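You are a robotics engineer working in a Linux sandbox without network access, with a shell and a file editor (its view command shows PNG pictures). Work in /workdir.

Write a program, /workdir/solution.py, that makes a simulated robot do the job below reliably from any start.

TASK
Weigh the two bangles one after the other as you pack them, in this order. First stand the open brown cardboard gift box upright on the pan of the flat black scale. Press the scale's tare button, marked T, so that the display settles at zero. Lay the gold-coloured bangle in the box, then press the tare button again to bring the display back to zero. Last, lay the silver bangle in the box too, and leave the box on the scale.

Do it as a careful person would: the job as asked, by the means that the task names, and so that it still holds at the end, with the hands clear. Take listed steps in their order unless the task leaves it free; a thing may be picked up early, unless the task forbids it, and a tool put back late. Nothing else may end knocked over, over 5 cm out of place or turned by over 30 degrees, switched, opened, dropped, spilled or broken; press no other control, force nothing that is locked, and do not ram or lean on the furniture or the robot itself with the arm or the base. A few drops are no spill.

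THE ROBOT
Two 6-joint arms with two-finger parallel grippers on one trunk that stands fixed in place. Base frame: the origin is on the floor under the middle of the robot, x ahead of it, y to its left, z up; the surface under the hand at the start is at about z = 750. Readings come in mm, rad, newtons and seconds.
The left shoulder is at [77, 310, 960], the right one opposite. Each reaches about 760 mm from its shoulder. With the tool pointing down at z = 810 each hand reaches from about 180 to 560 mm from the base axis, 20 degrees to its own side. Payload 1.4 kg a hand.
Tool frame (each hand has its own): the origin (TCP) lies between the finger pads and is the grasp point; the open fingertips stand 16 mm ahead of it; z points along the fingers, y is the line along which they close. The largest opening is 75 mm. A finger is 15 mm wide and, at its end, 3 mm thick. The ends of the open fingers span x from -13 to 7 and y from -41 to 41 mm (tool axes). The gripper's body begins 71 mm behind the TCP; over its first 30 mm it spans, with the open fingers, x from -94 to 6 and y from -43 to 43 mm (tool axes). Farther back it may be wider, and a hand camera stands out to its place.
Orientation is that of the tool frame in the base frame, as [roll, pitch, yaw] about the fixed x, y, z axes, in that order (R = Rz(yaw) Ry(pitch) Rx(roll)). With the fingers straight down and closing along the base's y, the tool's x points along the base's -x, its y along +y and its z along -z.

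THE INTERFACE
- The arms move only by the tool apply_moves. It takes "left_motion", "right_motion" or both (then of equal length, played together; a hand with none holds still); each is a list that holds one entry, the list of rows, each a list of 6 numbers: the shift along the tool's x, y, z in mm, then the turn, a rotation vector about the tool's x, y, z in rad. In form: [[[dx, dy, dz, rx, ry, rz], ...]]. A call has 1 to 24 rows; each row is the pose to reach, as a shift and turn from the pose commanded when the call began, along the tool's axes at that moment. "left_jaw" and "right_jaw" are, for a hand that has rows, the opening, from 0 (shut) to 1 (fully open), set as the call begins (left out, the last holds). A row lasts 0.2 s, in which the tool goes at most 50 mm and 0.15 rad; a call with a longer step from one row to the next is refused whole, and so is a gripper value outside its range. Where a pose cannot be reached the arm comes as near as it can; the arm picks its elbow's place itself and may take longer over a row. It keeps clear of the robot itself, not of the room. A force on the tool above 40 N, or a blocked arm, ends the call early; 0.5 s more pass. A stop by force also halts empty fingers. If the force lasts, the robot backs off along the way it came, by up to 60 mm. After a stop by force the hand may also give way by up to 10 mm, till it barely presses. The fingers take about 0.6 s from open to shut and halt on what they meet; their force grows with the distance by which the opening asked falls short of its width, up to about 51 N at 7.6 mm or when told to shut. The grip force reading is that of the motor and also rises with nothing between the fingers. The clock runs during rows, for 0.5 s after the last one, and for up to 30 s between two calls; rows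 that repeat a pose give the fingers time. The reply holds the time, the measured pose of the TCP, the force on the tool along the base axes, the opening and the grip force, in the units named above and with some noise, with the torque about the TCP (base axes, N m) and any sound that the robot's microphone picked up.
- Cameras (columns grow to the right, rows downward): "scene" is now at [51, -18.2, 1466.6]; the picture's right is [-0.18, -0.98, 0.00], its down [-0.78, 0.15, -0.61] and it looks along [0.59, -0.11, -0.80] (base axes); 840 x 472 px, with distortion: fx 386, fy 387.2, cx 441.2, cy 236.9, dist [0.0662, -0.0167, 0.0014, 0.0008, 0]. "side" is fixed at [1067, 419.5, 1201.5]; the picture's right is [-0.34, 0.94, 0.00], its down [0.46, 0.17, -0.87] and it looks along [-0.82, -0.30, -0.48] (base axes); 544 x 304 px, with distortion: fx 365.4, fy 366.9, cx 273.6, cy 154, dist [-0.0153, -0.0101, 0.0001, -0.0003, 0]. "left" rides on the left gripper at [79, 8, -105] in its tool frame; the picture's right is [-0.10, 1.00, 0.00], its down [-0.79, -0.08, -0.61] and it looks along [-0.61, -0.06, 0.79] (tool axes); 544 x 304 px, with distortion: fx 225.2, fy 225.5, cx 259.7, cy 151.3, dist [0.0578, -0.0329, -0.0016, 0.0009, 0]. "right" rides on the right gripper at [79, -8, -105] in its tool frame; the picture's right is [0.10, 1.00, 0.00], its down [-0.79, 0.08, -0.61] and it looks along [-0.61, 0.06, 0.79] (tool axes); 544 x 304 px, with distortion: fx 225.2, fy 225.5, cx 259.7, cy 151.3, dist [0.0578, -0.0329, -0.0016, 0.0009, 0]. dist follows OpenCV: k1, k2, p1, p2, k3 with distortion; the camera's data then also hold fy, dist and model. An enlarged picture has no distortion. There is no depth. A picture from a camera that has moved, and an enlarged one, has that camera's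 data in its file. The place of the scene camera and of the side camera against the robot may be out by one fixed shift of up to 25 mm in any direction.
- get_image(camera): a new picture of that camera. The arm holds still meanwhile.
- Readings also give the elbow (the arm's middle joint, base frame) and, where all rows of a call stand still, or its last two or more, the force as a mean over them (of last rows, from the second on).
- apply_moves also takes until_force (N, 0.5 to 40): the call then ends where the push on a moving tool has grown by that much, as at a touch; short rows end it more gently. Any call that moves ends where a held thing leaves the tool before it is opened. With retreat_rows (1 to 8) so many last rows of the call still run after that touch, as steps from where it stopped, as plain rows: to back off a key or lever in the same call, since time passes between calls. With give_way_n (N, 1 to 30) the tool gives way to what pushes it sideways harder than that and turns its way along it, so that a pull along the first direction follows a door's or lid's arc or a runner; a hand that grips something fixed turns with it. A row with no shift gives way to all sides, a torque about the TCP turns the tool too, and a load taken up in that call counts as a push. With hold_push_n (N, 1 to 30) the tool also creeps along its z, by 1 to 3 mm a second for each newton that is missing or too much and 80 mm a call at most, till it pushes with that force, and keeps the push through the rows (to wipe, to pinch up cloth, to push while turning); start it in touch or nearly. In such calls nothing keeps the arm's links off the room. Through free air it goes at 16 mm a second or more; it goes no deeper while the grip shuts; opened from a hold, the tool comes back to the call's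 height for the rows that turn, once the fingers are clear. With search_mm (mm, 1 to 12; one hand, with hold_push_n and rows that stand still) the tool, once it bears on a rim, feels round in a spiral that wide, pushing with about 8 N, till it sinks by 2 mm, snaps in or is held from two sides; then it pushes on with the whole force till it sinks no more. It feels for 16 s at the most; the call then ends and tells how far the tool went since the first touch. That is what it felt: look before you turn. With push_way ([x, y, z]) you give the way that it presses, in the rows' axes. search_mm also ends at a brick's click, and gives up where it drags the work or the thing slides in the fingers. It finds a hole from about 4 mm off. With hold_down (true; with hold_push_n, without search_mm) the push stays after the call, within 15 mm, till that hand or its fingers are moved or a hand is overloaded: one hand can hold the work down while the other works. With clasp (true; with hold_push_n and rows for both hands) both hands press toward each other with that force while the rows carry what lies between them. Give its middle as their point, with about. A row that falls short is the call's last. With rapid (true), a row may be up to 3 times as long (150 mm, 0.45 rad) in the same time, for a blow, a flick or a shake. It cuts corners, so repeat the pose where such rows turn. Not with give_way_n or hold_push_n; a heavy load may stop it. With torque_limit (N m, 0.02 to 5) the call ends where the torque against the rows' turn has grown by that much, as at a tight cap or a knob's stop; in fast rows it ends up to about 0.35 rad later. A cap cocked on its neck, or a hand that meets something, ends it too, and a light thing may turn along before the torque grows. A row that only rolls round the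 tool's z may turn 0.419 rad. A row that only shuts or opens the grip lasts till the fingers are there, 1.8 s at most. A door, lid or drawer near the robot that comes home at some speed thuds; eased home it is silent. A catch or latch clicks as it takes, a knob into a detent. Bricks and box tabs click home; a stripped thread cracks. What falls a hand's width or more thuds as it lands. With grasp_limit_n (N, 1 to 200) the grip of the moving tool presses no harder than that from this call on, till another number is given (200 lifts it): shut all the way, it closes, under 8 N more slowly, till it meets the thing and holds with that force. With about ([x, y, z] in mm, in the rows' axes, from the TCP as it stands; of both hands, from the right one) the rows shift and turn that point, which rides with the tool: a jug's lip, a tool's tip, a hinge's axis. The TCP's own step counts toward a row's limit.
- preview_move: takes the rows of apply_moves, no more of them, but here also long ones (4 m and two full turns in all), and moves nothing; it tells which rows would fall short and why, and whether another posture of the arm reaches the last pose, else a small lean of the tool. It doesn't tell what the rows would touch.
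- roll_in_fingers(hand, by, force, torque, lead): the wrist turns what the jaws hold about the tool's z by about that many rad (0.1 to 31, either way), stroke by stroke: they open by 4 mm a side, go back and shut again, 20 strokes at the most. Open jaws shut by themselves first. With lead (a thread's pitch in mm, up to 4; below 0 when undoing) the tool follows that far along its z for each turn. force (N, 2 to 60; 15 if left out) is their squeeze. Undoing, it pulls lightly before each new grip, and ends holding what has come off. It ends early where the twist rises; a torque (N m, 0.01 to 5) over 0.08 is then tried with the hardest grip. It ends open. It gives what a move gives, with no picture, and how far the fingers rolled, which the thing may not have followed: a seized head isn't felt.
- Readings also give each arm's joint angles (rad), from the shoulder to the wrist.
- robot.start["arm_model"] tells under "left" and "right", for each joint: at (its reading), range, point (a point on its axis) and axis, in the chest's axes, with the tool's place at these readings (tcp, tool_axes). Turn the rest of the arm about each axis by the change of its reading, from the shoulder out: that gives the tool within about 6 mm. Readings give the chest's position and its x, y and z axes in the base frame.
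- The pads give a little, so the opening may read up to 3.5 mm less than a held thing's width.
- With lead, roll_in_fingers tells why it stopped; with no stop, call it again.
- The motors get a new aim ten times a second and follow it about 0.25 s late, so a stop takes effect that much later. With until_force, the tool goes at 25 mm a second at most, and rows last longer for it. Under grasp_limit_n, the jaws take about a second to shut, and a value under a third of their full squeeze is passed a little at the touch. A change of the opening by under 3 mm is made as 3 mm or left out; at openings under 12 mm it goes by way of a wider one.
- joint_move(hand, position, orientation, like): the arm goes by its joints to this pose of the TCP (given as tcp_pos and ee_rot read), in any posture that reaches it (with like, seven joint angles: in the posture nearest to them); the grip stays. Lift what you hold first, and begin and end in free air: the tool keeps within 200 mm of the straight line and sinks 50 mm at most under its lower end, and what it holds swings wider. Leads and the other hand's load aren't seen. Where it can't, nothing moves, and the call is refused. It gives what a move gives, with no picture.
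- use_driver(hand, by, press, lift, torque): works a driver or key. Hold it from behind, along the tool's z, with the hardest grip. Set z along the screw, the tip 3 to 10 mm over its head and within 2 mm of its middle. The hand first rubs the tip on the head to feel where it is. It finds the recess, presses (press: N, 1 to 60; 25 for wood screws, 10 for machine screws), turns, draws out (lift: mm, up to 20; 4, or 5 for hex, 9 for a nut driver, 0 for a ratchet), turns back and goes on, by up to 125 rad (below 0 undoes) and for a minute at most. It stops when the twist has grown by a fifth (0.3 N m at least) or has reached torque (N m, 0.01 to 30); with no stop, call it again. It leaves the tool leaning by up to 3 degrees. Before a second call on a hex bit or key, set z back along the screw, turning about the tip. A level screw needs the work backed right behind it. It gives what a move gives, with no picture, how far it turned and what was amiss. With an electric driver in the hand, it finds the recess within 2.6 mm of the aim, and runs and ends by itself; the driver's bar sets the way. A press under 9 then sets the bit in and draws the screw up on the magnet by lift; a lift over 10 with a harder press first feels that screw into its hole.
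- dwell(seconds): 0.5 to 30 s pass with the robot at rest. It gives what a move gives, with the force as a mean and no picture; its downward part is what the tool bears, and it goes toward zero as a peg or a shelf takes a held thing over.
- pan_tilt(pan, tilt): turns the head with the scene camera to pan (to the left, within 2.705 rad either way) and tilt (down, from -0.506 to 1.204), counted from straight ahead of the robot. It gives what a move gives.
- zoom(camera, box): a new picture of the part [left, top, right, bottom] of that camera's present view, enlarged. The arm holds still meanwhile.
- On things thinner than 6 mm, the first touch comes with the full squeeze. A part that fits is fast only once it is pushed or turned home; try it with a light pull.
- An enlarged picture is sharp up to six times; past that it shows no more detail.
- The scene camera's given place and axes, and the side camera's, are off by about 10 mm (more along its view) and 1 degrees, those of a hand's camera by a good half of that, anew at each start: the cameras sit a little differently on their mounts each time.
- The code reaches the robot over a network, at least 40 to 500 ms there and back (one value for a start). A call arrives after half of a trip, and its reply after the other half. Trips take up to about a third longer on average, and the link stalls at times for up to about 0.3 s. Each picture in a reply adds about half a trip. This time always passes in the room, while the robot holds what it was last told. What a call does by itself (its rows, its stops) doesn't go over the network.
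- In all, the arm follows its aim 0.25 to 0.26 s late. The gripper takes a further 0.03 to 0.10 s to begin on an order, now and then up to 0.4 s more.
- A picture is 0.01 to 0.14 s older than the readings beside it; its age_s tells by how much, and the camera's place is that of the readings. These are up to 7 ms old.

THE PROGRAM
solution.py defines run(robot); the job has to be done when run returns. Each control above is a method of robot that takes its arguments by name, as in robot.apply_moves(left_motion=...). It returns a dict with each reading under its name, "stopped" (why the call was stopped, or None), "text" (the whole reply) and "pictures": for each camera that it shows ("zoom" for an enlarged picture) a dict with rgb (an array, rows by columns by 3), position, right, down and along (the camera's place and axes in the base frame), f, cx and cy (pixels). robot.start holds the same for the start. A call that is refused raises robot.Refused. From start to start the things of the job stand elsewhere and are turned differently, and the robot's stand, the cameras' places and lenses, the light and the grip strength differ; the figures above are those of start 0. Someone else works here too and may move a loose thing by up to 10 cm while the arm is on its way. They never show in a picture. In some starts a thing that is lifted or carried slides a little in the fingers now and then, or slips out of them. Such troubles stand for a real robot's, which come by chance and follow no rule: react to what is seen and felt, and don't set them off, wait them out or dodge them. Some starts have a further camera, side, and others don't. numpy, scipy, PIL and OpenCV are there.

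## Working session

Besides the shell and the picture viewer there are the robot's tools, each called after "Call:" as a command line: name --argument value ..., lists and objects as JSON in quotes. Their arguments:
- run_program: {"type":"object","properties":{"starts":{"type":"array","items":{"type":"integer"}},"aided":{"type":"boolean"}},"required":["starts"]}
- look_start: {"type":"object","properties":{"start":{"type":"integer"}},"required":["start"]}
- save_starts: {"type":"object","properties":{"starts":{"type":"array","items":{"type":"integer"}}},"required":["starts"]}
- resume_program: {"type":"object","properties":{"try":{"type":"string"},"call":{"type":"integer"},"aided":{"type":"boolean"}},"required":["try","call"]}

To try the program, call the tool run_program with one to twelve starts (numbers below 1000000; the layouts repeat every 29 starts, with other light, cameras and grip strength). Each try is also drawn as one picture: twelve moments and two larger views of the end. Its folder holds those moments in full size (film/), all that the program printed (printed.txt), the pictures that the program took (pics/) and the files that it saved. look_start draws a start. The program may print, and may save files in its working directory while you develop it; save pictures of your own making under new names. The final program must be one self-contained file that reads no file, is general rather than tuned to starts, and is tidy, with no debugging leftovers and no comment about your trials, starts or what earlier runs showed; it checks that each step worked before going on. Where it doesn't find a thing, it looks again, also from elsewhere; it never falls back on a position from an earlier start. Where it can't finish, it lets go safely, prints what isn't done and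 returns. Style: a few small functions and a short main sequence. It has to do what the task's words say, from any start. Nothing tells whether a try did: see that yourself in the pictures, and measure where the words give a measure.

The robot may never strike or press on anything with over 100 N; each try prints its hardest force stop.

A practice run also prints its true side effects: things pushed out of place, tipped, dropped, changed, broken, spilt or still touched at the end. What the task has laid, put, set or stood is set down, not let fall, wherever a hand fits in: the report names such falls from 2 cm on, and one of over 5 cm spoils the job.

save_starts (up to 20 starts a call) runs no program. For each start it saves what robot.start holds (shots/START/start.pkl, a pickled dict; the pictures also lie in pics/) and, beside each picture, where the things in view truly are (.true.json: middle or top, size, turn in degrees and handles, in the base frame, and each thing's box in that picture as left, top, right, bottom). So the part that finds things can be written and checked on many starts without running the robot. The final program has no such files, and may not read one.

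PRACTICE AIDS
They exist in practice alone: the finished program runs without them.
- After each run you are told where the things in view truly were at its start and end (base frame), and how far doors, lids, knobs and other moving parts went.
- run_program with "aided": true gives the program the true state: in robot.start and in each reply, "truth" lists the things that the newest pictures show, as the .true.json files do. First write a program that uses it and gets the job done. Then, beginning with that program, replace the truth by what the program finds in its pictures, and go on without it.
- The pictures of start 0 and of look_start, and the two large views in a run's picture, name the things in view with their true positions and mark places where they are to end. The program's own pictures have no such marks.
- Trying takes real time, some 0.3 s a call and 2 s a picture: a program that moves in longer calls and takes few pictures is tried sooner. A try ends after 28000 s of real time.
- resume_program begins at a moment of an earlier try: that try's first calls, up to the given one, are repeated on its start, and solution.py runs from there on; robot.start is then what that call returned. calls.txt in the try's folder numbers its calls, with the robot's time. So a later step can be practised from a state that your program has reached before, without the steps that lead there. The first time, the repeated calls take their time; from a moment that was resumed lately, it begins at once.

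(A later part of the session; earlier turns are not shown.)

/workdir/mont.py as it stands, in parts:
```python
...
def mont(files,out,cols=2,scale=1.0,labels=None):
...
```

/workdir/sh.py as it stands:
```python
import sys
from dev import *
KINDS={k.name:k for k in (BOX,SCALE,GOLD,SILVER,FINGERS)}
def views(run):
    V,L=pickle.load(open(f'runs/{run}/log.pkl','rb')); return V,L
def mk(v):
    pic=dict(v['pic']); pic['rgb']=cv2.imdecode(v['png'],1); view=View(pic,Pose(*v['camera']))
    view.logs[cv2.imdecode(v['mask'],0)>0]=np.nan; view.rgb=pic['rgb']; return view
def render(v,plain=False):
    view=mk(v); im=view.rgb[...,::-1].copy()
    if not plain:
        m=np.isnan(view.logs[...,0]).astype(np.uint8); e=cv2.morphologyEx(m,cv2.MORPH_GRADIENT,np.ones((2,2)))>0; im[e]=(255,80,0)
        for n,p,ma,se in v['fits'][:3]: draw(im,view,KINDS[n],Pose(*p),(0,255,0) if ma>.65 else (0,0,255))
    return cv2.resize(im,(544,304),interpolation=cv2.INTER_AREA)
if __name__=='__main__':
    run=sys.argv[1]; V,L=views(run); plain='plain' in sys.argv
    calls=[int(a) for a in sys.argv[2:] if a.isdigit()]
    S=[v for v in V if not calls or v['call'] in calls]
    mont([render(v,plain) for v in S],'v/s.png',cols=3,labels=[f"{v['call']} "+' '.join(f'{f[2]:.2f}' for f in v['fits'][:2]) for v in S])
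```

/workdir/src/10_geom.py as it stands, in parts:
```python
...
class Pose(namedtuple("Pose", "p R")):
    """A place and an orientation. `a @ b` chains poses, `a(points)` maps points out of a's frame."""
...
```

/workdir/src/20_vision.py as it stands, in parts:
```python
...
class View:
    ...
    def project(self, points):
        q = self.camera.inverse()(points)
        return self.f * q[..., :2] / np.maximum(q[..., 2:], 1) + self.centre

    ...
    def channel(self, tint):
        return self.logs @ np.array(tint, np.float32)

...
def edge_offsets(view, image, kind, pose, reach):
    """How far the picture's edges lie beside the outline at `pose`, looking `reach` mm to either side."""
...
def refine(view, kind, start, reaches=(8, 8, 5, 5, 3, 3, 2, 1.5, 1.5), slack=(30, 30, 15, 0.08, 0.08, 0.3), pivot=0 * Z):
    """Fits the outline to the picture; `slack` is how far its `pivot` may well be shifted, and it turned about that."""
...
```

```bash
cd /workdir && cat src/50_job.py debug.py sh2.py
```

```text
# ---------------------------------------------------------------- handling

HOVER = 80.0


def look(hand, kind, expected):
    """Finds a thing with the hand's camera, drawing back for a wider view if need be."""
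    for radius in (50, 110, 110):
        pose = hand.see(kind, expected, radius)
        if pose is not None:
            return pose
        hand.go(backed(hand.pose, 40))
    raise Trouble(f"the {hand.side} hand can't see the {kind.name}")


def line_up(hand, kind, place, aims, clearance, opening):
    """Follows a thing by the hand's camera till the hand is `clearance` short of the best of its aims."""
    distance = HOVER
    hand.travel(backed(choose(hand, aims(place)).tool, distance), opening=opening)
    for turn in range(8):
        place = look(hand, kind, place)
        aim = choose(hand, aims(place), firmness=turn)
        off = apart(backed(aim.tool, distance), hand.pose)
        if distance == clearance and off < 4 + turn:
            return aim
        if distance == clearance and off > 30:
            hand.go(backed(hand.pose, HOVER - clearance))
        distance = HOVER if off > 30 and turn < 4 else clearance
        hand.follow(hand.route(backed(aim.tool, distance)), stride=20)
    raise Trouble(f"the {hand.side} hand can't line up with the {kind.name}")


def take(hand, kind, place, picks):
    """Pinches a thing by its wall."""
    aim = line_up(hand, kind, place, picks, 35 if kind is BOX else 20, PINCH_OPENING)
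    if kind is BOX:
        hand.go(aim.tool, stride=8)
    else:
        hand.touch_down(aim.tool)
    if apart(hand.pose, aim.tool) > 14:
        hand.release()
        raise Trouble(f"the fingers don't get down to the {kind.name}")
    hand.grip(0, rows=6, grasp_limit_n=20)


def grasp_seen(hand, kind, grasp):
    """The tool's pose in the frame of the thing that it holds, which may have slid or swung in the fingers."""
    expected = hand.pose @ grasp.inverse()
    view = hand.view(disc(expected(kind.level * Z), kind.size + 15))
    slack = [15 if kind is BOX else 2] * 3 + [0.2] * 3
    swings = [0 * Z] + [way * 0.2 * axis for axis in hand.pose.R.T[:2] for way in (1, -1)]
    fit = max((refine(view, kind, expected.turned(rot(swing), hand.pose.p), slack=slack, pivot=grasp(TIP))
               for swing in swings), key=merit)
    if believable(fit) and np.linalg.norm(fit.pose(grasp(TIP)) - hand.pose(TIP)) < 20:
        return fit.pose.inverse() @ hand.pose
    if kind is BOX or hand.opening < 2:
        raise Trouble(f"the {kind.name} isn't in the {hand.side} hand")
    return grasp


def underside(kind, thing):
    return thing(disc(0 * Z, 0.8 * kind.size))[:, 2].min()


def carry(hand, kind, grasp, goal):
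    """Takes a held thing to the goal low over the table, at the goal's height for the last stretch."""
    route = hand.route(goal)
    things = [pose @ grasp.inverse() for pose in route]
    lowest = np.array([underside(kind, thing) for thing in things])
    left = np.array([np.linalg.norm(flat(thing.p - things[-1].p)) for thing in things])
    if left[0] > 20:
        wanted = np.interp(left, [120, max(left[0], 140)], [lowest[-1], lowest[0]])
        route = [pose.moved(up * Z) for pose, up in zip(route, wanted - lowest)]
        hand.rise(route[0].p[2])
    hand.follow(route, stride=20)


def put(hand, kind, grasp, base_kind, base, settings):
    """Carries a held thing over the scale or the box, lines it up by sight, and lowers it till it rests."""
    held = grasp_seen(hand, kind, grasp)
    for turn in range(9):
        aim = choose(hand, settings(base, held if kind is BOX else grasp), firmness=max(0, turn - 1))
        lift = base.p[2] + base_kind.level + 13 - underside(kind, aim.tool @ held.inverse())
        hover = aim.tool.moved(lift * Z + (kind is not BOX) * flat(base.p - aim.thing.p))
        if turn and apart(hover.moved((hand.pose.p[2] - hover.p[2]) * Z), hand.pose) < 3 + turn / 2:
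            if hand.touch_down(aim.tool) < 14:
                return base
            hand.rise(hover.p[2])
        carry(hand, kind, held, hover)
        held = grasp_seen(hand, kind, held)
        seen = hand.see(base_kind, base, hidden=held_solids(kind, hand.pose @ held.inverse()))
        if seen is None and base_kind is BOX:
            raise Trouble("the box is no longer seen where it was")
        base = seen or base
    raise Trouble(f"the {kind.name} can't be set down")


def transfer(hands, kind, place, picks, base_kind, base, settings):
    """Moves a thing onto the scale or into the box; if that fails, it is set back where it was taken from."""
    hand, hold = plan_transfer(hands, kind, lambda hold: picks(place, hold), lambda grasp: settings(base, grasp))
    grasp = pinch(kind, hold)
    hand.travel(backed(choose(hand, settings(base, grasp)).tool, HOVER), opening=FULL_OPENING)
    hand.calibrate()
    base, lean = hand.see(base_kind, base) or base, hand.lean
    take(hand, kind, place, lambda place: picks(place, hold))
    origin, hand.lean = Pose(hand.read.p, lean @ hand.read.R), lean
    try:
        hand.rise(origin.p[2] + 28)
        base = put(hand, kind, grasp, base_kind, base, settings)
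    except Trouble:
        if hand.opening > 0.2:
            carry(hand, kind, grasp, origin.moved(max(hand.pose.p[2] - origin.p[2], 15) * Z))
            hand.touch_down(origin)
        raise
    finally:
        hand.release()
    return hand, base


def rests_in(ring, box):
    """Whether a bangle lies inside the box, clear of its rim."""
    inside = box.inverse() @ ring
    return np.abs(inside.p[:2]).max() < 13 and inside.tilt() < 0.35


# ---------------------------------------------------------------- the job

class Job:
    """The steps of the job. Each looks afresh with the arms parked, and raises Trouble unless it is seen to be done."""

    def __init__(self, robot):
        self.robot, self.head = robot, Head(robot)
        self.hands, self.places = [Hand(robot, "left"), Hand(robot, "right")], {}

    def find(self, kind, expected=None):
        """Looks for a thing where it is expected or was last seen, and then all over the table."""
        expected = expected or self.places.get(kind.name)
        place = expected and self.head.see(kind, expected, 30)
        if place is None:
            heights = SCALE_HEIGHT + np.array([0, -20, 20]) if kind is SCALE else np.array([0, SCALE_HEIGHT])
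            near = self.places.get(SCALE.name, upright([500, 100, 0])).p
            place = self.head.search(kind, TABLE_Z + heights, near)
        self.places[kind.name] = self.head.level(place) if kind is SCALE else place
        return self.places[kind.name]

    def park(self):
        for hand in self.hands:
            hand.park()

    def survey(self):
        for hand in self.hands:
            hand.calibrate()
        for kind in (SCALE, BOX, GOLD, SILVER):
            self.find(kind)

    def stand_box(self):
        """Stands the box on the pan unless it is there already, and returns its pose."""
        for _ in range(3):
            scale, box = self.find(SCALE), self.find(BOX)
            if np.linalg.norm(flat(box.p - scale(PAN))) < 20 and box.tilt() < 0.15:
                return box
            reached = [scale(PAN), self.places[GOLD.name].p, self.places[SILVER.name].p]
            packer = min(self.hands, key=lambda hand: np.linalg.norm(flat(reached - hand.base), axis=1).max())
            transfer(self.hands, BOX, box, box_picks, SCALE, scale, lambda scale, grasp: box_settings(scale, grasp, packer))
            self.places[BOX.name] = upright(scale(PAN))
            self.park()
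        raise Trouble("the box doesn't stay on the pan")

    def pack(self, kind):
        box, ring = self.stand_box(), self.find(kind)
        if rests_in(ring, box):
            return
        others = [(other, self.places[other.name]) for other in (SCALE, BOX, GOLD, SILVER) if other is not kind]
        hand, near_box = transfer(self.hands, kind, ring, lambda ring, hold: ring_picks(ring, hold, others),
                                  BOX, box, ring_settings)
        self.places[kind.name] = box.moved(BOX_WALL * Z)
        near_box = hand.see(BOX, near_box, 30) or near_box
        ring = hand.see(kind, near_box.moved(BOX_WALL * Z), 20)
        if ring is None or not rests_in(ring, near_box):
            raise Trouble(f"the {kind.name} isn't seen to lie in the box")

    def tare(self):
        self.stand_box()
        scale = self.places[SCALE.name]
        hand = min(self.hands, key=lambda hand: cheapest(hand, presses(scale)).cost
                   + np.linalg.norm(scale(BUTTON) - hand.base) / 100)
        aim = line_up(hand, SCALE, scale, presses, 20, 0)
        hand.touch_down(aim.tool, push=28)
        clicked = hand.clicked
        hand.rise(aim.tool.p[2] + 50)
        self.robot.dwell(seconds=1.5)
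        close_by = shows_zero(hand.view(disc(aim.thing(DISPLAY), 45)), hand.see(SCALE, aim.thing) or aim.thing)
        self.park()
        scale = self.find(SCALE)
        readings = [close_by, shows_zero(self.head.view(disc(scale(DISPLAY), 45)), scale)]
        if not (True in readings or (clicked and False not in readings)):
            raise Trouble("the display isn't at zero")

    def persist(self, step, tries=6):
        """Tries a step till it checks out."""
        for _ in range(tries):
            try:
                self.park()
                step()
                return True
            except (Trouble, self.robot.Refused) as trouble:
                print(f"Setback: {trouble}")
        return False


def run(robot):
    job = Job(robot)
    steps = [("find the scale, the box and the bangles", job.survey),
             ("stand the box on the scale", job.stand_box),
             ("tare the box", job.tare),
             ("lay the gold bangle in the box", lambda: job.pack(GOLD)),
             ("tare the gold bangle", job.tare),
             ("lay the silver bangle in the box", lambda: job.pack(SILVER)),
             ("leave the box on the scale", job.stand_box)]
    for k, (_, step) in enumerate(steps):
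        if not job.persist(step):
            job.persist(job.park, tries=2)
            print("Not done:", "; ".join(words for words, _ in steps[k:]))
            return
    print("Done: both bangles are weighed and lie in the box on the scale.")


# ================= development logging (not part of the final program)
import pickle, time, traceback
np.set_printoptions(precision=1, suppress=True, linewidth=200)
_LOG, _N, _CALL = [], [0], [0]
_TEXT, _print = [], print
def print(*a):
    t = " ".join(str(x) for x in a); _TEXT.append(t)
    if not t.startswith(("[", "   [", "--")): _print(t)
_View_init = View.__init__
_VIEWS = []
def _init(self, picture, camera=None):
    _View_init(self, picture, camera); self.rgb = picture["rgb"]; self.pic = picture; self.fits = []; self.args = []; self.call = _CALL[0]
    _VIEWS.append(self)
View.__init__ = _init
_depth = [0]
def _wrapfit(fn):
    def inner(view, kind, *a, **k):
        _depth[0] += 1; t = time.process_time()
        try: fit = fn(view, kind, *a, **k)
        finally: _depth[0] -= 1
        if _depth[0] == 0:
            view.fits.append((kind.name, tuple(fit.pose), fit.match, fit.seen)); view.args.append((fn.__name__, tuple(a[0]), a[1:]))
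            if fn.__name__ == 'find' or (len(view.fits) < 2 and fit.match > .25):
                print(f"   [{view.call}] {fn.__name__} {kind.name} m{fit.match:.2f} s{fit.seen:.2f} p{fit.pose.p} d{fit.pose.p - a[0].p} yaw{np.degrees(heading(fit.pose.R[:, 0])):.0f} tilt{np.degrees(fit.pose.tilt()):.1f} cpu{time.process_time() - t:.1f}")
        return fit
    return inner
refine, find = _wrapfit(refine), _wrapfit(find)
_play = Hand.play
def _logplay(self, poses, opening=None, **o):
    try: _play(self, poses, opening, **o)
    finally:
        g = poses[-1]
        print(f"[{_CALL[0]}] {self.side[0]} n{len(poses)} to{g.p} err{self.pose.p - g.p} ang{np.degrees(rotvec(self.pose.R @ g.R.T))} w{self.opening} {'CLICK' if self.clicked else ''} { {k: v for k, v in o.items() if k != 'free'} or ''} {self.stopped or ''}")
Hand.play = _logplay
def _named(name):
    fn = globals()[name]
    def inner(*a, **k):
        print("--", name, *[x.name for x in a if isinstance(x, Kind)][:1], *[x for x in a if isinstance(x, Hold)])
        return fn(*a, **k)
    globals()[name] = inner
for _n in ("take", "put", "transfer"):
    if _n in globals(): _named(_n)
_sz, _ri = shows_zero, rests_in
def shows_zero(view, scale):
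    z = _sz(view, scale); print(f"   [{view.call}] zero {z}")
    if not z: print("ZERO?", z, view.call)
    return z
def rests_in(ring, box):
    i = box.inverse() @ ring; z = _ri(ring, box)
    if np.linalg.norm(i.p) < 70: print("inside", z, i.p, "tilt", round(np.degrees(i.tilt()), 1), "call", _CALL[0])
    return z
_sb = Job.stand_box
def _stand(self):
    b = _sb(self); print("   [] on pan", self.places["scale"].inverse()(b.p) - PAN); return b
Job.stand_box = _stand
_pk = Job.pack
def _pack(self, kind):
    _pk(self, kind); self.park(); box = self.find(BOX); ring = self.head.see(kind, box.moved(BOX_WALL * Z), 30)
    print("head check", kind.name, ring is not None and rests_in(ring, box))
Job.pack = _pack
_gs = grasp_seen
def grasp_seen(hand, kind, grasp):
    g = _gs(hand, kind, grasp); d = grasp.inverse() @ g; a = np.degrees(rotvec(d.R))
    print(f"   [{_CALL[0]}] held shift", (g.inverse() .p - grasp.inverse().p), "turn", a); return g
class _Robot:
    def __init__(s, r): s._r = r; s.start = r.start; s.Refused = r.Refused
    def __getattr__(s, n):
        def call(**k):
            r = getattr(s._r, n)(**k); _CALL[0] += 1
            _LOG.append((_CALL[0], n, {a: b for a, b in r.items() if a != "pictures"}))
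            if r.get("heard") and r.get("heard") != "click": print("   SOUND", r.get("heard"), "call", _CALL[0])
            if r.get("stopped"): print("   STOP", r.get("stopped"), "call", _CALL[0])
            return r
        return call
_run = run
def run(robot):
    try: _run(_Robot(robot))
    except Exception as e: print('CRASH', repr(e), [f.lineno for f in traceback.extract_tb(e.__traceback__)])
    finally:
        out = []
        open("debug.txt", "w").write("\n".join(_TEXT))
        for v in _VIEWS:
            pic = {k: x for k, x in v.pic.items() if k != "rgb"}
            out.append(dict(call=v.call, png=cv2.imencode(".png", v.rgb)[1], pic=pic, camera=tuple(v.camera), fits=v.fits, args=v.args, mask=cv2.imencode(".png", np.isnan(v.logs[..., 0]).astype(np.uint8))[1]))
        pickle.dump((out, _LOG), open("log.pkl", "wb"))
from sh import *
ims=[];lab=[];plain='plain' in sys.argv
for a in sys.argv[1:]:
    if ':' not in a: continue
    run,calls=a.split(':'); V,L=views(run if 'start' in run else sorted(glob.glob(f'runs/*_start{run}'))[-1][5:])
    for c in calls.split(','):
        for v in V:
            if v['call']==int(c): ims.append(render(v,plain)); lab.append(f"{run[-8:]}:{c} "+' '.join(f'{f[2]:.2f}/{f[3]:.2f}' for f in v['fits'][:1]))
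mont(ims,'v/s.png',cols=3,labels=lab)
```

```bash
cd /workdir && cat sh.py; echo ------; cat mkset.py; echo ------; cat t14.py; echo -----; cat t13.py; echo ----; cat dev.py; echo ---; cat dat.py; ls runs | tail -30; nproc
```

```text
import sys
from dev import *
KINDS={k.name:k for k in (BOX,SCALE,GOLD,SILVER,FINGERS)}
def views(run):
    V,L=pickle.load(open(f'runs/{run}/log.pkl','rb')); return V,L
def mk(v):
    pic=dict(v['pic']); pic['rgb']=cv2.imdecode(v['png'],1); view=View(pic,Pose(*v['camera']))
    view.logs[cv2.imdecode(v['mask'],0)>0]=np.nan; view.rgb=pic['rgb']; return view
def render(v,plain=False):
    view=mk(v); im=view.rgb[...,::-1].copy()
    if not plain:
        m=np.isnan(view.logs[...,0]).astype(np.uint8); e=cv2.morphologyEx(m,cv2.MORPH_GRADIENT,np.ones((2,2)))>0; im[e]=(255,80,0)
        for n,p,ma,se in v['fits'][:3]: draw(im,view,KINDS[n],Pose(*p),(0,255,0) if ma>.65 else (0,0,255))
    return cv2.resize(im,(544,304),interpolation=cv2.INTER_AREA)
if __name__=='__main__':
    run=sys.argv[1]; V,L=views(run); plain='plain' in sys.argv
    calls=[int(a) for a in sys.argv[2:] if a.isdigit()]
    S=[v for v in V if not calls or v['call'] in calls]
    mont([render(v,plain) for v in S],'v/s.png',cols=3,labels=[f"{v['call']} "+' '.join(f'{f[2]:.2f}' for f in v['fits'][:2]) for v in S])
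------
import os,sys
from sh import *
S=pickle.load(open('boxset.pkl','rb')) if os.path.exists('boxset.pkl') else {}
for run in sorted(os.listdir('runs')):
    if run<'006' or not os.path.exists(f'runs/{run}/log.pkl') or run[:3] in('007',): continue
    if len(sys.argv)>1 and run[:3] not in sys.argv[1:]: continue
    V,L=views(run)
    for v in V:
        if not v['fits'] or v['fits'][0][0]!='box' or len(v['fits'])>2 or (run,v['call']) in S: continue
        view=mk(v); p=Pose(*v['fits'][0][1])
        head=view.camera.p[2]>1200
        if p.p[2]>778 or (v['fits'][0][2]>.86 and len(S)%3): 
            if p.p[2]>778: continue
        best=refine(view,BOX,p)
        if best.match<.9:
            for z in (752,770):
                for st in candidates(view,BOX,np.r_[p.p[:2],z],110,BOX.turns,6)+[upright(np.r_[p.p[:2]+d,z],heading(p.R[:,0])) for d in ([0,0],[8,8],[-8,8],[8,-8],[-8,-8])]:
                    f=refine(view,BOX,st); f=refine(view,BOX,f.pose)
                    if merit(f)>merit(best): best=f
        S[run,v['call']]=(v,tuple(best.pose),best.match,best.seen,head)
        if best.match<.75 or np.linalg.norm(best.pose.p-p.p)>5: print(run,v['call'],head,f"{v['fits'][0][2]:.2f} -> {best.match:.2f} {best.seen:.2f}",best.pose.p,best.pose.p-p.p,flush=True)
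pickle.dump(S,open('boxset.pkl','wb')); print(len(S))
------
from sh import *
import time
S=pickle.load(open('boxset.pkl','rb')); rng=np.random.default_rng(int(sys.argv[1])); part=int(sys.argv[1])%2
bad=0;n=0;t0=time.time(); M=[]
for i,(k,(v,p,m,s,head)) in enumerate(S.items()):
    if i%2!=part or (head and i%8>1): continue
    view=mk(v); tp=Pose(*p); real=m>.6
    if not real: tp=upright([*tp.p[:2],770],heading(tp.R[:,0]))
    tcp=view.camera.p+view.camera.R[:,2]*130
    turn=rot(np.r_[rng.normal(0,.035,2),0]) if not head else np.eye(3)
    view.camera=view.camera.turned(turn,tcp); tp=tp.turned(turn,tcp)
    ex=upright(tp.p+rng.uniform(-1,1,3)*[25,25,9],heading(tp.R[:,0])+rng.uniform(-.1,.1))
    f=find(view,BOX,ex,110); d=np.linalg.norm(f.pose.p-tp.p); n+=1
    if real and d<4: M.append(merit(f))
    if not real or d>4 or merit(f)<.72: print(k,head,'real' if real else 'none',f'{f.match:.2f} {f.seen:.2f} merit {merit(f):.2f}',f.pose.p-tp.p,flush=True)
print(n,np.percentile(M,[0,5,25,50])*100,(time.time()-t0)/n)
-----
from sh import *
S=pickle.load(open('boxset.pkl','rb'))
keys=[('010_start63',208),('010_start63',198),('010_start40',23)]
ims=[]
for k in keys:
    v,p,m,s,head=S[k]; view=mk(v); pose=Pose(*p)
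    pts,across,mm,off,st,w,seen=edge_offsets(view,view.channel(GREY),BOX,pose,1.5)
    hit=np.minimum(st,1)*(np.abs(off)<np.maximum(.8,.7*mm))
    K=2; im=cv2.resize(view.rgb[...,::-1],None,fx=K,fy=K,interpolation=cv2.INTER_CUBIC); at=(view.project(pts)+.5)*K-.5
    for (u,vv),h,ww,se in zip(at,hit,w,seen):
        if ww>0 and se: cv2.circle(im,(int(u*16),int(vv*16)),28,(0,int(255*h),int(255*(1-h))),-1,cv2.LINE_AA,4)
    c=at.mean(0).astype(int); x=np.clip(c[0]-330,0,im.shape[1]-660); ims.append(im[:608,x:x+660])
    print(k,round(m,2),mm.mean().round(2))
mont(ims,'v/s.png',cols=3)
----
import glob
from dat import *
for f in sorted(glob.glob('/workdir/src/[0-9]*.py')): exec(compile(open(f).read(),f,'exec'))
np.set_printoptions(precision=1,suppress=True,linewidth=160)
def draw(img,view,kind,pose,col=(0,255,0),k=1):
    rows=kind.outline(pose.inverse()(view.camera.p))
    for u,v in view.project(pose(rows[:,:3])):
        if abs(u)<3000 and abs(v)<3000: cv2.circle(img,(int(((u+.5)*k-.5)*16),int(((v+.5)*k-.5)*16)),16,col,-1,cv2.LINE_AA,4)
def tool(r,side): return Pose(np.array(r[side+'_tcp_pos']),Rotation.from_euler('xyz',r[side+'_ee_rot']).as_matrix())
def truepose(T,kind):
    t=T[{'box':'gift box','scale':'kitchen scale','gold bangle':'brass bangle','silver bangle':'silver bangle'}[kind.name]]
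    return upright([*t['centre'][:2],768 if kind is SCALE else 750],np.radians(t['yaw']))
def mount(start,side): return tool(start,side).inverse()@camera_pose(start['pictures'][side])
---
import pickle,json,glob,cv2,numpy as np
from mont import mont
def load(run): return pickle.load(open(f'runs/{run}/log.pkl','rb'))
def pic(r): return list(r['pictures'].values())[0]
def bgr(r): return cv2.cvtColor(pic(r)['rgb'],cv2.COLOR_RGB2BGR)
def things(start):
    T={}
    for f in glob.glob(f'shots/{start%29}/pics/*.true.json'):
        for t in json.load(open(f))['things']:
            if 'centre' in t: T[t['name']]=t
    return T
005_start23
005_start5
005_start7
006_start0
006_start11
007_start0
007_start1
007_start5
007_start7
008_start0
008_start11
009_start0
010_start40
010_start49
010_start52
010_start53
010_start63
010_start67
011_start41
011_start42
011_start43
011_start44
011_start45
011_start46
011_start47
011_start48
011_start61
011_start78
011_start81
011_start92
2
```

```bash
cd /workdir && ls runs/011_start78; cat runs/011_start78/printed.txt | head -50; cat runs/011_start78/debug.txt | head -120
```

```text
calls.txt
debug.txt
film
film.png
log.pkl
pics
printed.txt
solution.py
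Setback: the left hand can't line up with the scale
Setback: the left hand can't line up with the scale
Setback: the left hand can't line up with the scale
Setback: the left hand can't line up with the scale
Setback: the left hand can't line up with the scale
Setback: the left hand can't line up with the scale
Not done: tare the box; lay the gold bangle in the box; tare the gold bangle; lay the silver bangle in the box; leave the box on the scale
[2] r n25 to[ 143.2 -514.4 1000. ] err[0.1 0.7 0.4] ang[-0.3  0.2 -0.1] w74.9   
   [4] refine fingers m0.99 s1.00 p[ 2.8 -3.3 -3.9] d[ 2.8 -3.3 -3.9] yaw-0 tilt0.3 cpu0.0
   [6] refine scale m0.72 s1.00 p[305.5 328.4 778.3] d[-0.5 -4.6 10.3] yaw-90 tilt1.2 cpu0.0
   [7] find scale m0.94 s1.00 p[304.5 327.5 780.8] d[-1.5 -5.5 12.8] yaw-90 tilt1.8 cpu0.2
   [10] find box m0.65 s1.00 p[257.7 613.3 760.9] d[-4.3 -2.7 10.9] yaw16 tilt2.1 cpu1.8
   [11] refine gold bangle m0.75 s1.00 p[211.8  64.2 750. ] d[-0.2  0.2  0. ] yaw-0 tilt3.1 cpu0.0
   [12] find gold bangle m0.77 s1.00 p[213.1  63.9 747.8] d[ 1.1 -0.1 -2.2] yaw-0 tilt1.8 cpu0.9
   [13] refine silver bangle m1.00 s1.00 p[324.   77.4 748.2] d[ 0.  -0.6 -1.8] yaw-0 tilt1.2 cpu0.0
   [14] find silver bangle m1.00 s1.00 p[324.5  76.6 748.3] d[ 0.5 -1.4 -1.7] yaw-0 tilt1.4 cpu0.0
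   [15] find scale m0.97 s1.00 p[303.5 351.8 771.7] d[12.5  7.5  3.7] yaw-90 tilt0.6 cpu0.5
   [16] find box m0.65 s1.00 p[257.2 606.4 754. ] d[-0.5 -6.9 -6.9] yaw16 tilt1.1 cpu1.6
-- transfer box
[17] l n12 to[321.6 300.8 872. ] err[-3.4 -0.8 -2.3] ang[-0.3  0.4  0.2] w74.9   
   [18] refine fingers m0.85 s0.99 p[ -2.3   8.6 -11.2] d[ -2.3   8.6 -11.2] yaw-0 tilt0.1 cpu0.0
   [19] find scale m1.00 s0.34 p[315.4 349.4 764.3] d[12.9  4.4 -3.7] yaw-89 tilt3.6 cpu0.5
-- take box
[21] l n25 to[299.9 617.3 858.1] err[-0.7 -0.5 -0.3] ang[-0.2  0.3 -0.1] w23.8   
   [22] find box m0.87 s0.90 p[256.8 635.9 756. ] d[-0.4 29.5  2. ] yaw16 tilt4.1 cpu1.6
[23] l n4 to[302.  642.3 812.8] err[2.  1.9 1.4] ang[ 0.3 -0.2  0.2] w23.8   
   [24] find box m0.83 s0.91 p[259.3 630.7 754.3] d[-0.5  1.7  0.5] yaw16 tilt0.3 cpu1.5
[25] l n5 to[301.9 643.9 778.1] err[-0.7 -0.9 -0.7] ang[ 0.1 -0.2  0.2] w23.8   
[26] l n6 to[301.2 643.  777.4] err[-0.4 -0.5 -1.3] ang[-0.2  0.4 -0.1] w0.4  {'grasp_limit_n': 20} 
[27] l n3 to[300.8 642.5 804.1] err[0.4 0.2 0.3] ang[ 0.  -0.1  0. ] w0.4   
-- put box
   [28] refine box m0.89 s0.71 p[258.1 631.4 784.1] d[-0.1  0.5  3. ] yaw106 tilt4.3 cpu0.0
   [28] held shift [-0.7 -0.  -3. ] turn [ 0.4 -0.1  0.2]
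[29] l n19 to[369.3 361.  798.9] err[ 0.6  0.4 -0.2] ang[-0.  -0.  -0.1] w0.4   
   [30] refine box m0.92 s0.71 p[327.4 349.6 777.5] d[ 0.1 -0.3  0.1] yaw105 tilt0.3 cpu0.0
   [30] held shift [ 0.3 -0.  -0.1] turn [ 0.2 -0.3  0.1]
   [31] find scale m0.77 s0.44 p[311.  356.8 770.8] d[2.3 7.5 6.2] yaw-88 tilt0.7 cpu1.0
[32] l n1 to[371.7 369.3 804.5] err[ 1.1 -0.1  0.5] ang[ 0.3 -0.3  0.1] w0.4   
   [33] refine box m0.88 s0.71 p[330.5 357.6 783.4] d[-0.   0.  -0.1] yaw105 tilt0.3 cpu0.0
   [33] held shift [-0.2  0.1  0.2] turn [0.2 0.1 0. ]
   [34] find scale m0.77 s0.38 p[310.2 358.7 769.6] d[-1.1  1.7 -0.6] yaw-88 tilt0.9 cpu1.2
[35] l n1 to[371.8 369.1 799.8] err[-0.4 -0.4 -1.3] ang[-0.1  0.1  0.1] w0.4   
[36] l n1 to[371.8 369.1 794.8] err[-1.4 -0.6 -1.1] ang[-0.1  0.2  0.1] w0.4   
[37] l n1 to[371.8 369.1 789.8] err[-1.  -0.4  2.7] ang[-0.1  0.1  0.1] w0.4   
[38] l n1 to[371.8 369.1 784.8] err[-1.1 -0.1  7.1] ang[0.  0.2 0.1] w0.4   
[39] l n4 to[370.7 369.  791.9] err[-0.4 -0.7 -0.9] ang[-0.   0.1 -0.1] w12.6   
[40] l n6 to[370. 368. 836.] err[ 0.6 -1.1  0.5] ang[ 0.1 -0.2 -0.1] w12.6   
[41] l n2 to[370.3 366.6 871.5] err[ 0.1 -0.4  0.8] ang[0.  0.1 0.1] w12.6   
[42] l n11 to[ 143.2  514.4 1000. ] err[-0.1 -1.2  2. ] ang[ 0.2 -0.1 -0.2] w74.9   
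   [43] find scale m0.97 s1.00 p[302.5 345.  768. ] d[-0. -0.  0.] yaw-90 tilt0.1 cpu0.0
   [44] find box m0.96 s1.00 p[319.7 343.  769.1] d[-0.8 -2.1  1.1] yaw15 tilt0.8 cpu0.1
   [] on pan [ 0.9 -0.8  1.1]
   [45] find scale m0.97 s1.00 p[302.5 343.9 767.9] d[ 0.   0.1 -0.1] yaw-90 tilt0.0 cpu0.0
   [46] find box m0.96 s1.00 p[319.5 343.3 769.3] d[-0.3  0.3  0.3] yaw15 tilt0.8 cpu0.0
   [] on pan [ 1.  -0.9  1.3]
[47] l n10 to[217.6 289.9 867. ] err[ 0.2  1.  -0.9] ang[ 0.2 -0.1  0.3] w26.6   
   [48] find scale m0.60 s0.86 p[310.  355.3 773.6] d[ 7.7 11.   5.6] yaw-89 tilt0.4 cpu1.1
[49] l n3 to[217.7 290.8 906.1] err[-0.2  0.1 -0.5] ang[0.1 0.1 0.1] w0.0   
   [50] find scale m0.69 s0.79 p[311.3 356.  772.1] d[ 8.9 11.8  4.1] yaw-89 tilt0.6 cpu1.1
[51] l n3 to[225.3 300.9 869.9] err[-1.4 -0.7 -1.7] ang[-0.2  0.1 -0.3] w0.0   
   [52] find scale m0.69 s0.70 p[309.6 356.9 771. ] d[-0.2  1.2  0.1] yaw-90 tilt0.2 cpu1.2
[53] l n4 to[225.1 301.8 809.7] err[ 0.6 -0.1  0.4] ang[ 0.1 -0.  -0.1] w0.0   
   [54] find scale m0.64 s0.47 p[310.7 358.6 769.2] d[ 1.1  2.2 -1.6] yaw-90 tilt2.1 cpu1.1
[55] l n2 to[225.7 301.6 850.1] err[ 0.4 -0.3  1.2] ang[-0.   0.3  0.5] w0.0   
   [56] find scale m0.69 s0.66 p[310.3 358.1 769.3] d[ 0.7  1.6 -1.5] yaw-90 tilt1.0 cpu1.1
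[57] l n4 to[227.4 301.6 911.3] err[-0.4 -0.8  0. ] ang[0. 0. 0.] w0.0   
[58] l n3 to[224.  303.5 866.5] err[-0.3 -0.8  0.2] ang[-0.1  0.3 -0.1] w0.0   
   [59] find scale m0.67 s0.72 p[308.4 356.7 769.3] d[-0.5 -0.9  1.8] yaw-90 tilt0.9 cpu1.1
[60] l n4 to[225.3 302.3 809.7] err[-0.4  0.4 -0.6] ang[-0.1 -0.1 -0.1] w0.0   
   [61] find scale m0.60 s0.47 p[310.  358.1 769.8] d[ 0.1  1.2 -1. ] yaw-90 tilt1.7 cpu1.1
[62] l n3 to[224.8 302.8 849.1] err[ 0.9  0.5 -0.3] ang[ 0.2  0.2 -0.1] w0.0   
   [63] find scale m0.65 s0.66 p[310.  356.4 770.8] d[ 0.1 -0.5  0.1] yaw-90 tilt0.0 cpu1.1
[64] l n3 to[225.7 303.1 908.8] err[ 0.4 -0.7  0.1] ang[0.  0.1 0.1] w0.0   
[65] l n7 to[225.4 301.9 809.9] err[-0.3  0.1  0.2] ang[ 0.1 -0.1  0.5] w0.0   
   [66] find scale m0.63 s0.51 p[303.6 367.6 767.6] d[-6.3 11.2 -3.3] yaw-83 tilt5.2 cpu1.1
[67] l n2 to[225.  301.9 850.1] err[ 0.6 -0.2  0.3] ang[-0.1  0.1  0.1] w0.0   
   [68] find scale m0.67 s0.64 p[310.1 355.4 770.7] d[ 0.1 -1.  -0.1] yaw-90 tilt0.1 cpu1.2
[69] l n4 to[225.6 301.6 910.4] err[ 0.5 -0.3  0. ] ang[0. 0. 0.] w0.0   
[70] l n7 to[225.2 301.  809.6] err[ 0.6  0.3 -0.2] ang[-0.   0.2  0.2] w0.0   
   [71] find scale m0.63 s0.47 p[310.7 357.8 768.8] d[ 0.8  2.3 -1.8] yaw-90 tilt1.8 cpu1.2
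[72] l n2 to[226.  301.3 849.4] err[ 0.  -0.5  0.5] ang[-0.2  0.2  0. ] w0.0   
   [73] find scale m0.67 s0.65 p[310.  356.7 768.9] d[ 0.1  1.2 -1.8] yaw-90 tilt0.6 cpu1.2
[74] l n4 to[227.1 301.  909.9] err[ 0.5 -0.6  0.5] ang[0.  0.  0.1] w0.0   
[75] l n7 to[224.2 302.4 806.9] err[-0.7 -0.4 -0.1] ang[-0.1  0.2 -0.4] w0.0   
   [76] find scale m0.64 s0.45 p[303.9 371.1 764.2] d[-5.2 14.4 -3.7] yaw-83 tilt5.8 cpu1.1
[77] l n2 to[223.7 302.1 846.8] err[ 1.3 -0.2  1.4] ang[-0.1  0.   0. ] w0.0   
   [78] find scale m0.67 s0.65 p[309.4 356.  769.9] d[ 0.3 -0.6  2. ] yaw-90 tilt0.6 cpu1.2
[79] l n3 to[224.6 302.1 908.2] err[1.6 0.  0.4] ang[ 0.   0.2 -0. ] w0.0   
[80] l n7 to[225.5 301.6 809.7] err[ 0.2 -0.2 -1.3] ang[0.  0.1 0. ] w0.0   
Setback: the left hand can't line up with the scale
[81] l n4 to[225.7 301.4 850. ] err[1.4 0.  1.3] ang[-0.1  0.1  0.1] w0.0   
[82] l n11 to[ 143.2  514.4 1000. ] err[ 0.8 -0.5  0.6] ang[-0.1  0.   0.1] w74.9   
   [83] find scale m0.97 s1.00 p[302.2 344.1 768.3] d[-0.1 -0.1  0.3] yaw-90 tilt0.1 cpu0.0
   [84] find box m0.96 s1.00 p[320.1 343.4 769. ] d[ 0.6  0.1 -0.4] yaw15 tilt0.8 cpu0.0
   [] on pan [ 0.9 -0.8  1. ]
[85] l n10 to[218.1 289.8 867. ] err[1.1 0.  1.3] ang[ 0.  -0.   0.1] w38.2   
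   [86] find scale m0.65 s0.92 p[309.5 352.5 773.8] d[6.6 8.3 5.8] yaw-89 tilt1.2 cpu1.2
[87] l n4 to[227.  297.7 814.8] err[-1.1  1.1 -0.9] ang[ 0.3 -0.2 -0.2] w0.4   
   [88] find scale m0.66 s0.46 p[311.8 358.6 770.4] d[ 0.4  6.  -5.5] yaw-91 tilt2.7 cpu1.1
[89] l n2 to[225.8 298.6 853.9] err[ 0.3 -0.8  0.1] ang[-0.1  0.2 -0.2] w0.4   
   [90] find scale m0.62 s0.64 p[311.5 355.3 771.9] d[ 0.1  2.7 -4. ] yaw-90 tilt1.0 cpu1.2
[91] l n2 to[226.1 297.6 894. ] err[-0.3 -0.   0.1] ang[ 0.  -0.1  0.1] w0.4   
   [92] find scale m0.70 s0.77 p[310.9 354.8 773.7] d[-0.5  2.2 -2.1] yaw-89 tilt1.2 cpu1.3
[93] l n3 to[225.8 296.1 954.1] err[ 0.3 -0.4 -0.9] ang[0.  0.3 0. ] w0.4   
[94] l n5 to[227.2 301.2 873.8] err[ 0.1 -0.2 -0.7] ang[ 0.3  0.3 -0.3] w0.4   
   [95] find scale m0.65 s0.71 p[311.4 358.9 772.5] d[ 0.7  1.6 -2.3] yaw-89 tilt1.7 cpu1.1
[96] l n4 to[225.1 301.8 808.7] err[-0.1 -0.4 -0.4] ang[-0.1  0.3 -0. ] w0.4   
   [97] find scale m0.66 s0.47 p[305.  373.  761.8] d[-4.6 16.4 -7.9] yaw-84 tilt7.1 cpu1.1
[98] l n2 to[225.2 301.5 848.3] err[ 0.2 -0.6  1. ] ang[-0.1  0.2  0. ] w0.4   
   [99] find scale m0.70 s0.63 p[310.1 357.  768.9] d[ 0.5  0.4 -0.8] yaw-90 tilt0.7 cpu1.1
[100] l n3 to[226.7 301.1 909.3] err[-0.7 -0.8  0.2] ang[ 0.   0.1 -0. ] w0.4   
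[101] l n3 to[224.1 302.8 866.8] err[-1.4 -0.7 -0.6] ang[-0.2  0.2 -0. ] w0.4   
   [102] find scale m0.69 s0.69 p[308.7 356.7 769.5] d[-0.4 -0.2  1.7] yaw-90 tilt0.8 cpu1.1
[103] l n4 to[225.5 302.3 809.9] err[-0.2  0.6  0.4] ang[ 0.   0.  -0.2] w0.4   
   [104] find scale m0.59 s0.51 p[304.3 368.2 767.2] d[-5.7 11.3 -3.7] yaw-83 tilt5.4 cpu1.1
[105] l n2 to[225.3 302.9 850.3] err[ 0.9 -0.3  1.8] ang[-0.1  0.2  0. ] w0.4   
   [106] find scale m0.62 s0.66 p[310.3 355.5 770.8] d[ 0.2 -1.4 -0.1] yaw-90 tilt0.0 cpu1.2
[107] l n2 to[226.3 302.7 892.1] err[ 0.7 -0.1  1.1] ang[ 0.   0.2 -0. ] w0.4   
   [108] find scale m0.63 s0.78 p[309.9 355.8 770.4] d[-0.1 -1.2 -0.5] yaw-90 tilt0.0 cpu1.1
[109] l n3 to[227.4 302.7 953.2] err[ 0.9 -0.8 -0.5] ang[0. 0. 0.] w0.4   
[110] l n9 to[225.2 301.4 809.5] err[-0.2  1.1 -0.3] ang[-0.   0.1  0.4] w0.4   
   [111] find scale m0.60 s0.45 p[310.9 358.4 769.2] d[ 1.   2.6 -1.2] yaw-90 tilt2.1 cpu1.1
[112] l n2 to[225.1 302.5 849.2] err[ 1.1 -0.1  1.1] ang[0.  0.1 0.3] w0.4   
   [113] find scale m0.63 s0.66 p[310.  356.4 770.4] d[ 0.1  0.6 -0.1] yaw-90 tilt0.1 cpu1.2
[114] l n3 to[226.4 302.5 910.3] err[-0.  -0.7  0.7] ang[-0.  -0.  -0.2] w0.4   
[115] l n7 to[225.4 301.7 809.3] err[0.6 0.  0.6] ang[0.1 0.2 0.2] w0.4   
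   [116] find scale m0.63 s0.47 p[310.6 357.9 768.7] d[ 0.6  1.6 -1.6] yaw-90 tilt2.0 cpu1.0
```

```bash
cd /workdir && cat > hm.py <<'EOF'
from sh import *
ims=[];lab=[]
for a in sys.argv[1:]:
    run,calls=a.split(':'); V,L=views(run if 'start' in run else sorted(glob.glob(f'runs/*_start{run}'))[-1][5:])
    for c in calls.split(','):
      for v in V:
        if v['call']!=int(c) or not v['fits']: continue
        view=mk(v); n,p,m,s=v['fits'][0]; kind=KINDS[n]; f=refine(view,kind,Pose(*p),(2,1.5,1.5)); pose=f.pose
        pts,across,mm,off,st,w,seen=edge_offsets(view,view.channel(kind.tint),kind,pose,1.5)
        hit=np.minimum(st,1)*(np.abs(off)<np.maximum(.8,.7*mm))
        K=816/view.rgb.shape[1]; im=cv2.resize(view.rgb[...,::-1],(816,456),interpolation=cv2.INTER_CUBIC); at=(view.project(pts)+.5)*K-.5
        for (u,vv),h,ww,se in zip(at,hit,w,seen):
            if ww>0 and se and abs(u)<3000 and abs(vv)<3000: cv2.circle(im,(int(u*16),int(vv*16)),28,(0,int(255*h),int(255*(1-h))),-1,cv2.LINE_AA,4)
        ims.append(im); lab.append(f'{run}:{c} {f.match:.2f}/{f.seen:.2f}')
mont(ims,'v/s.png',cols=2,labels=lab)
EOF
python3 hm.py 78:48,54,97,10 42:19 41:7
```

```text
(no output)
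```

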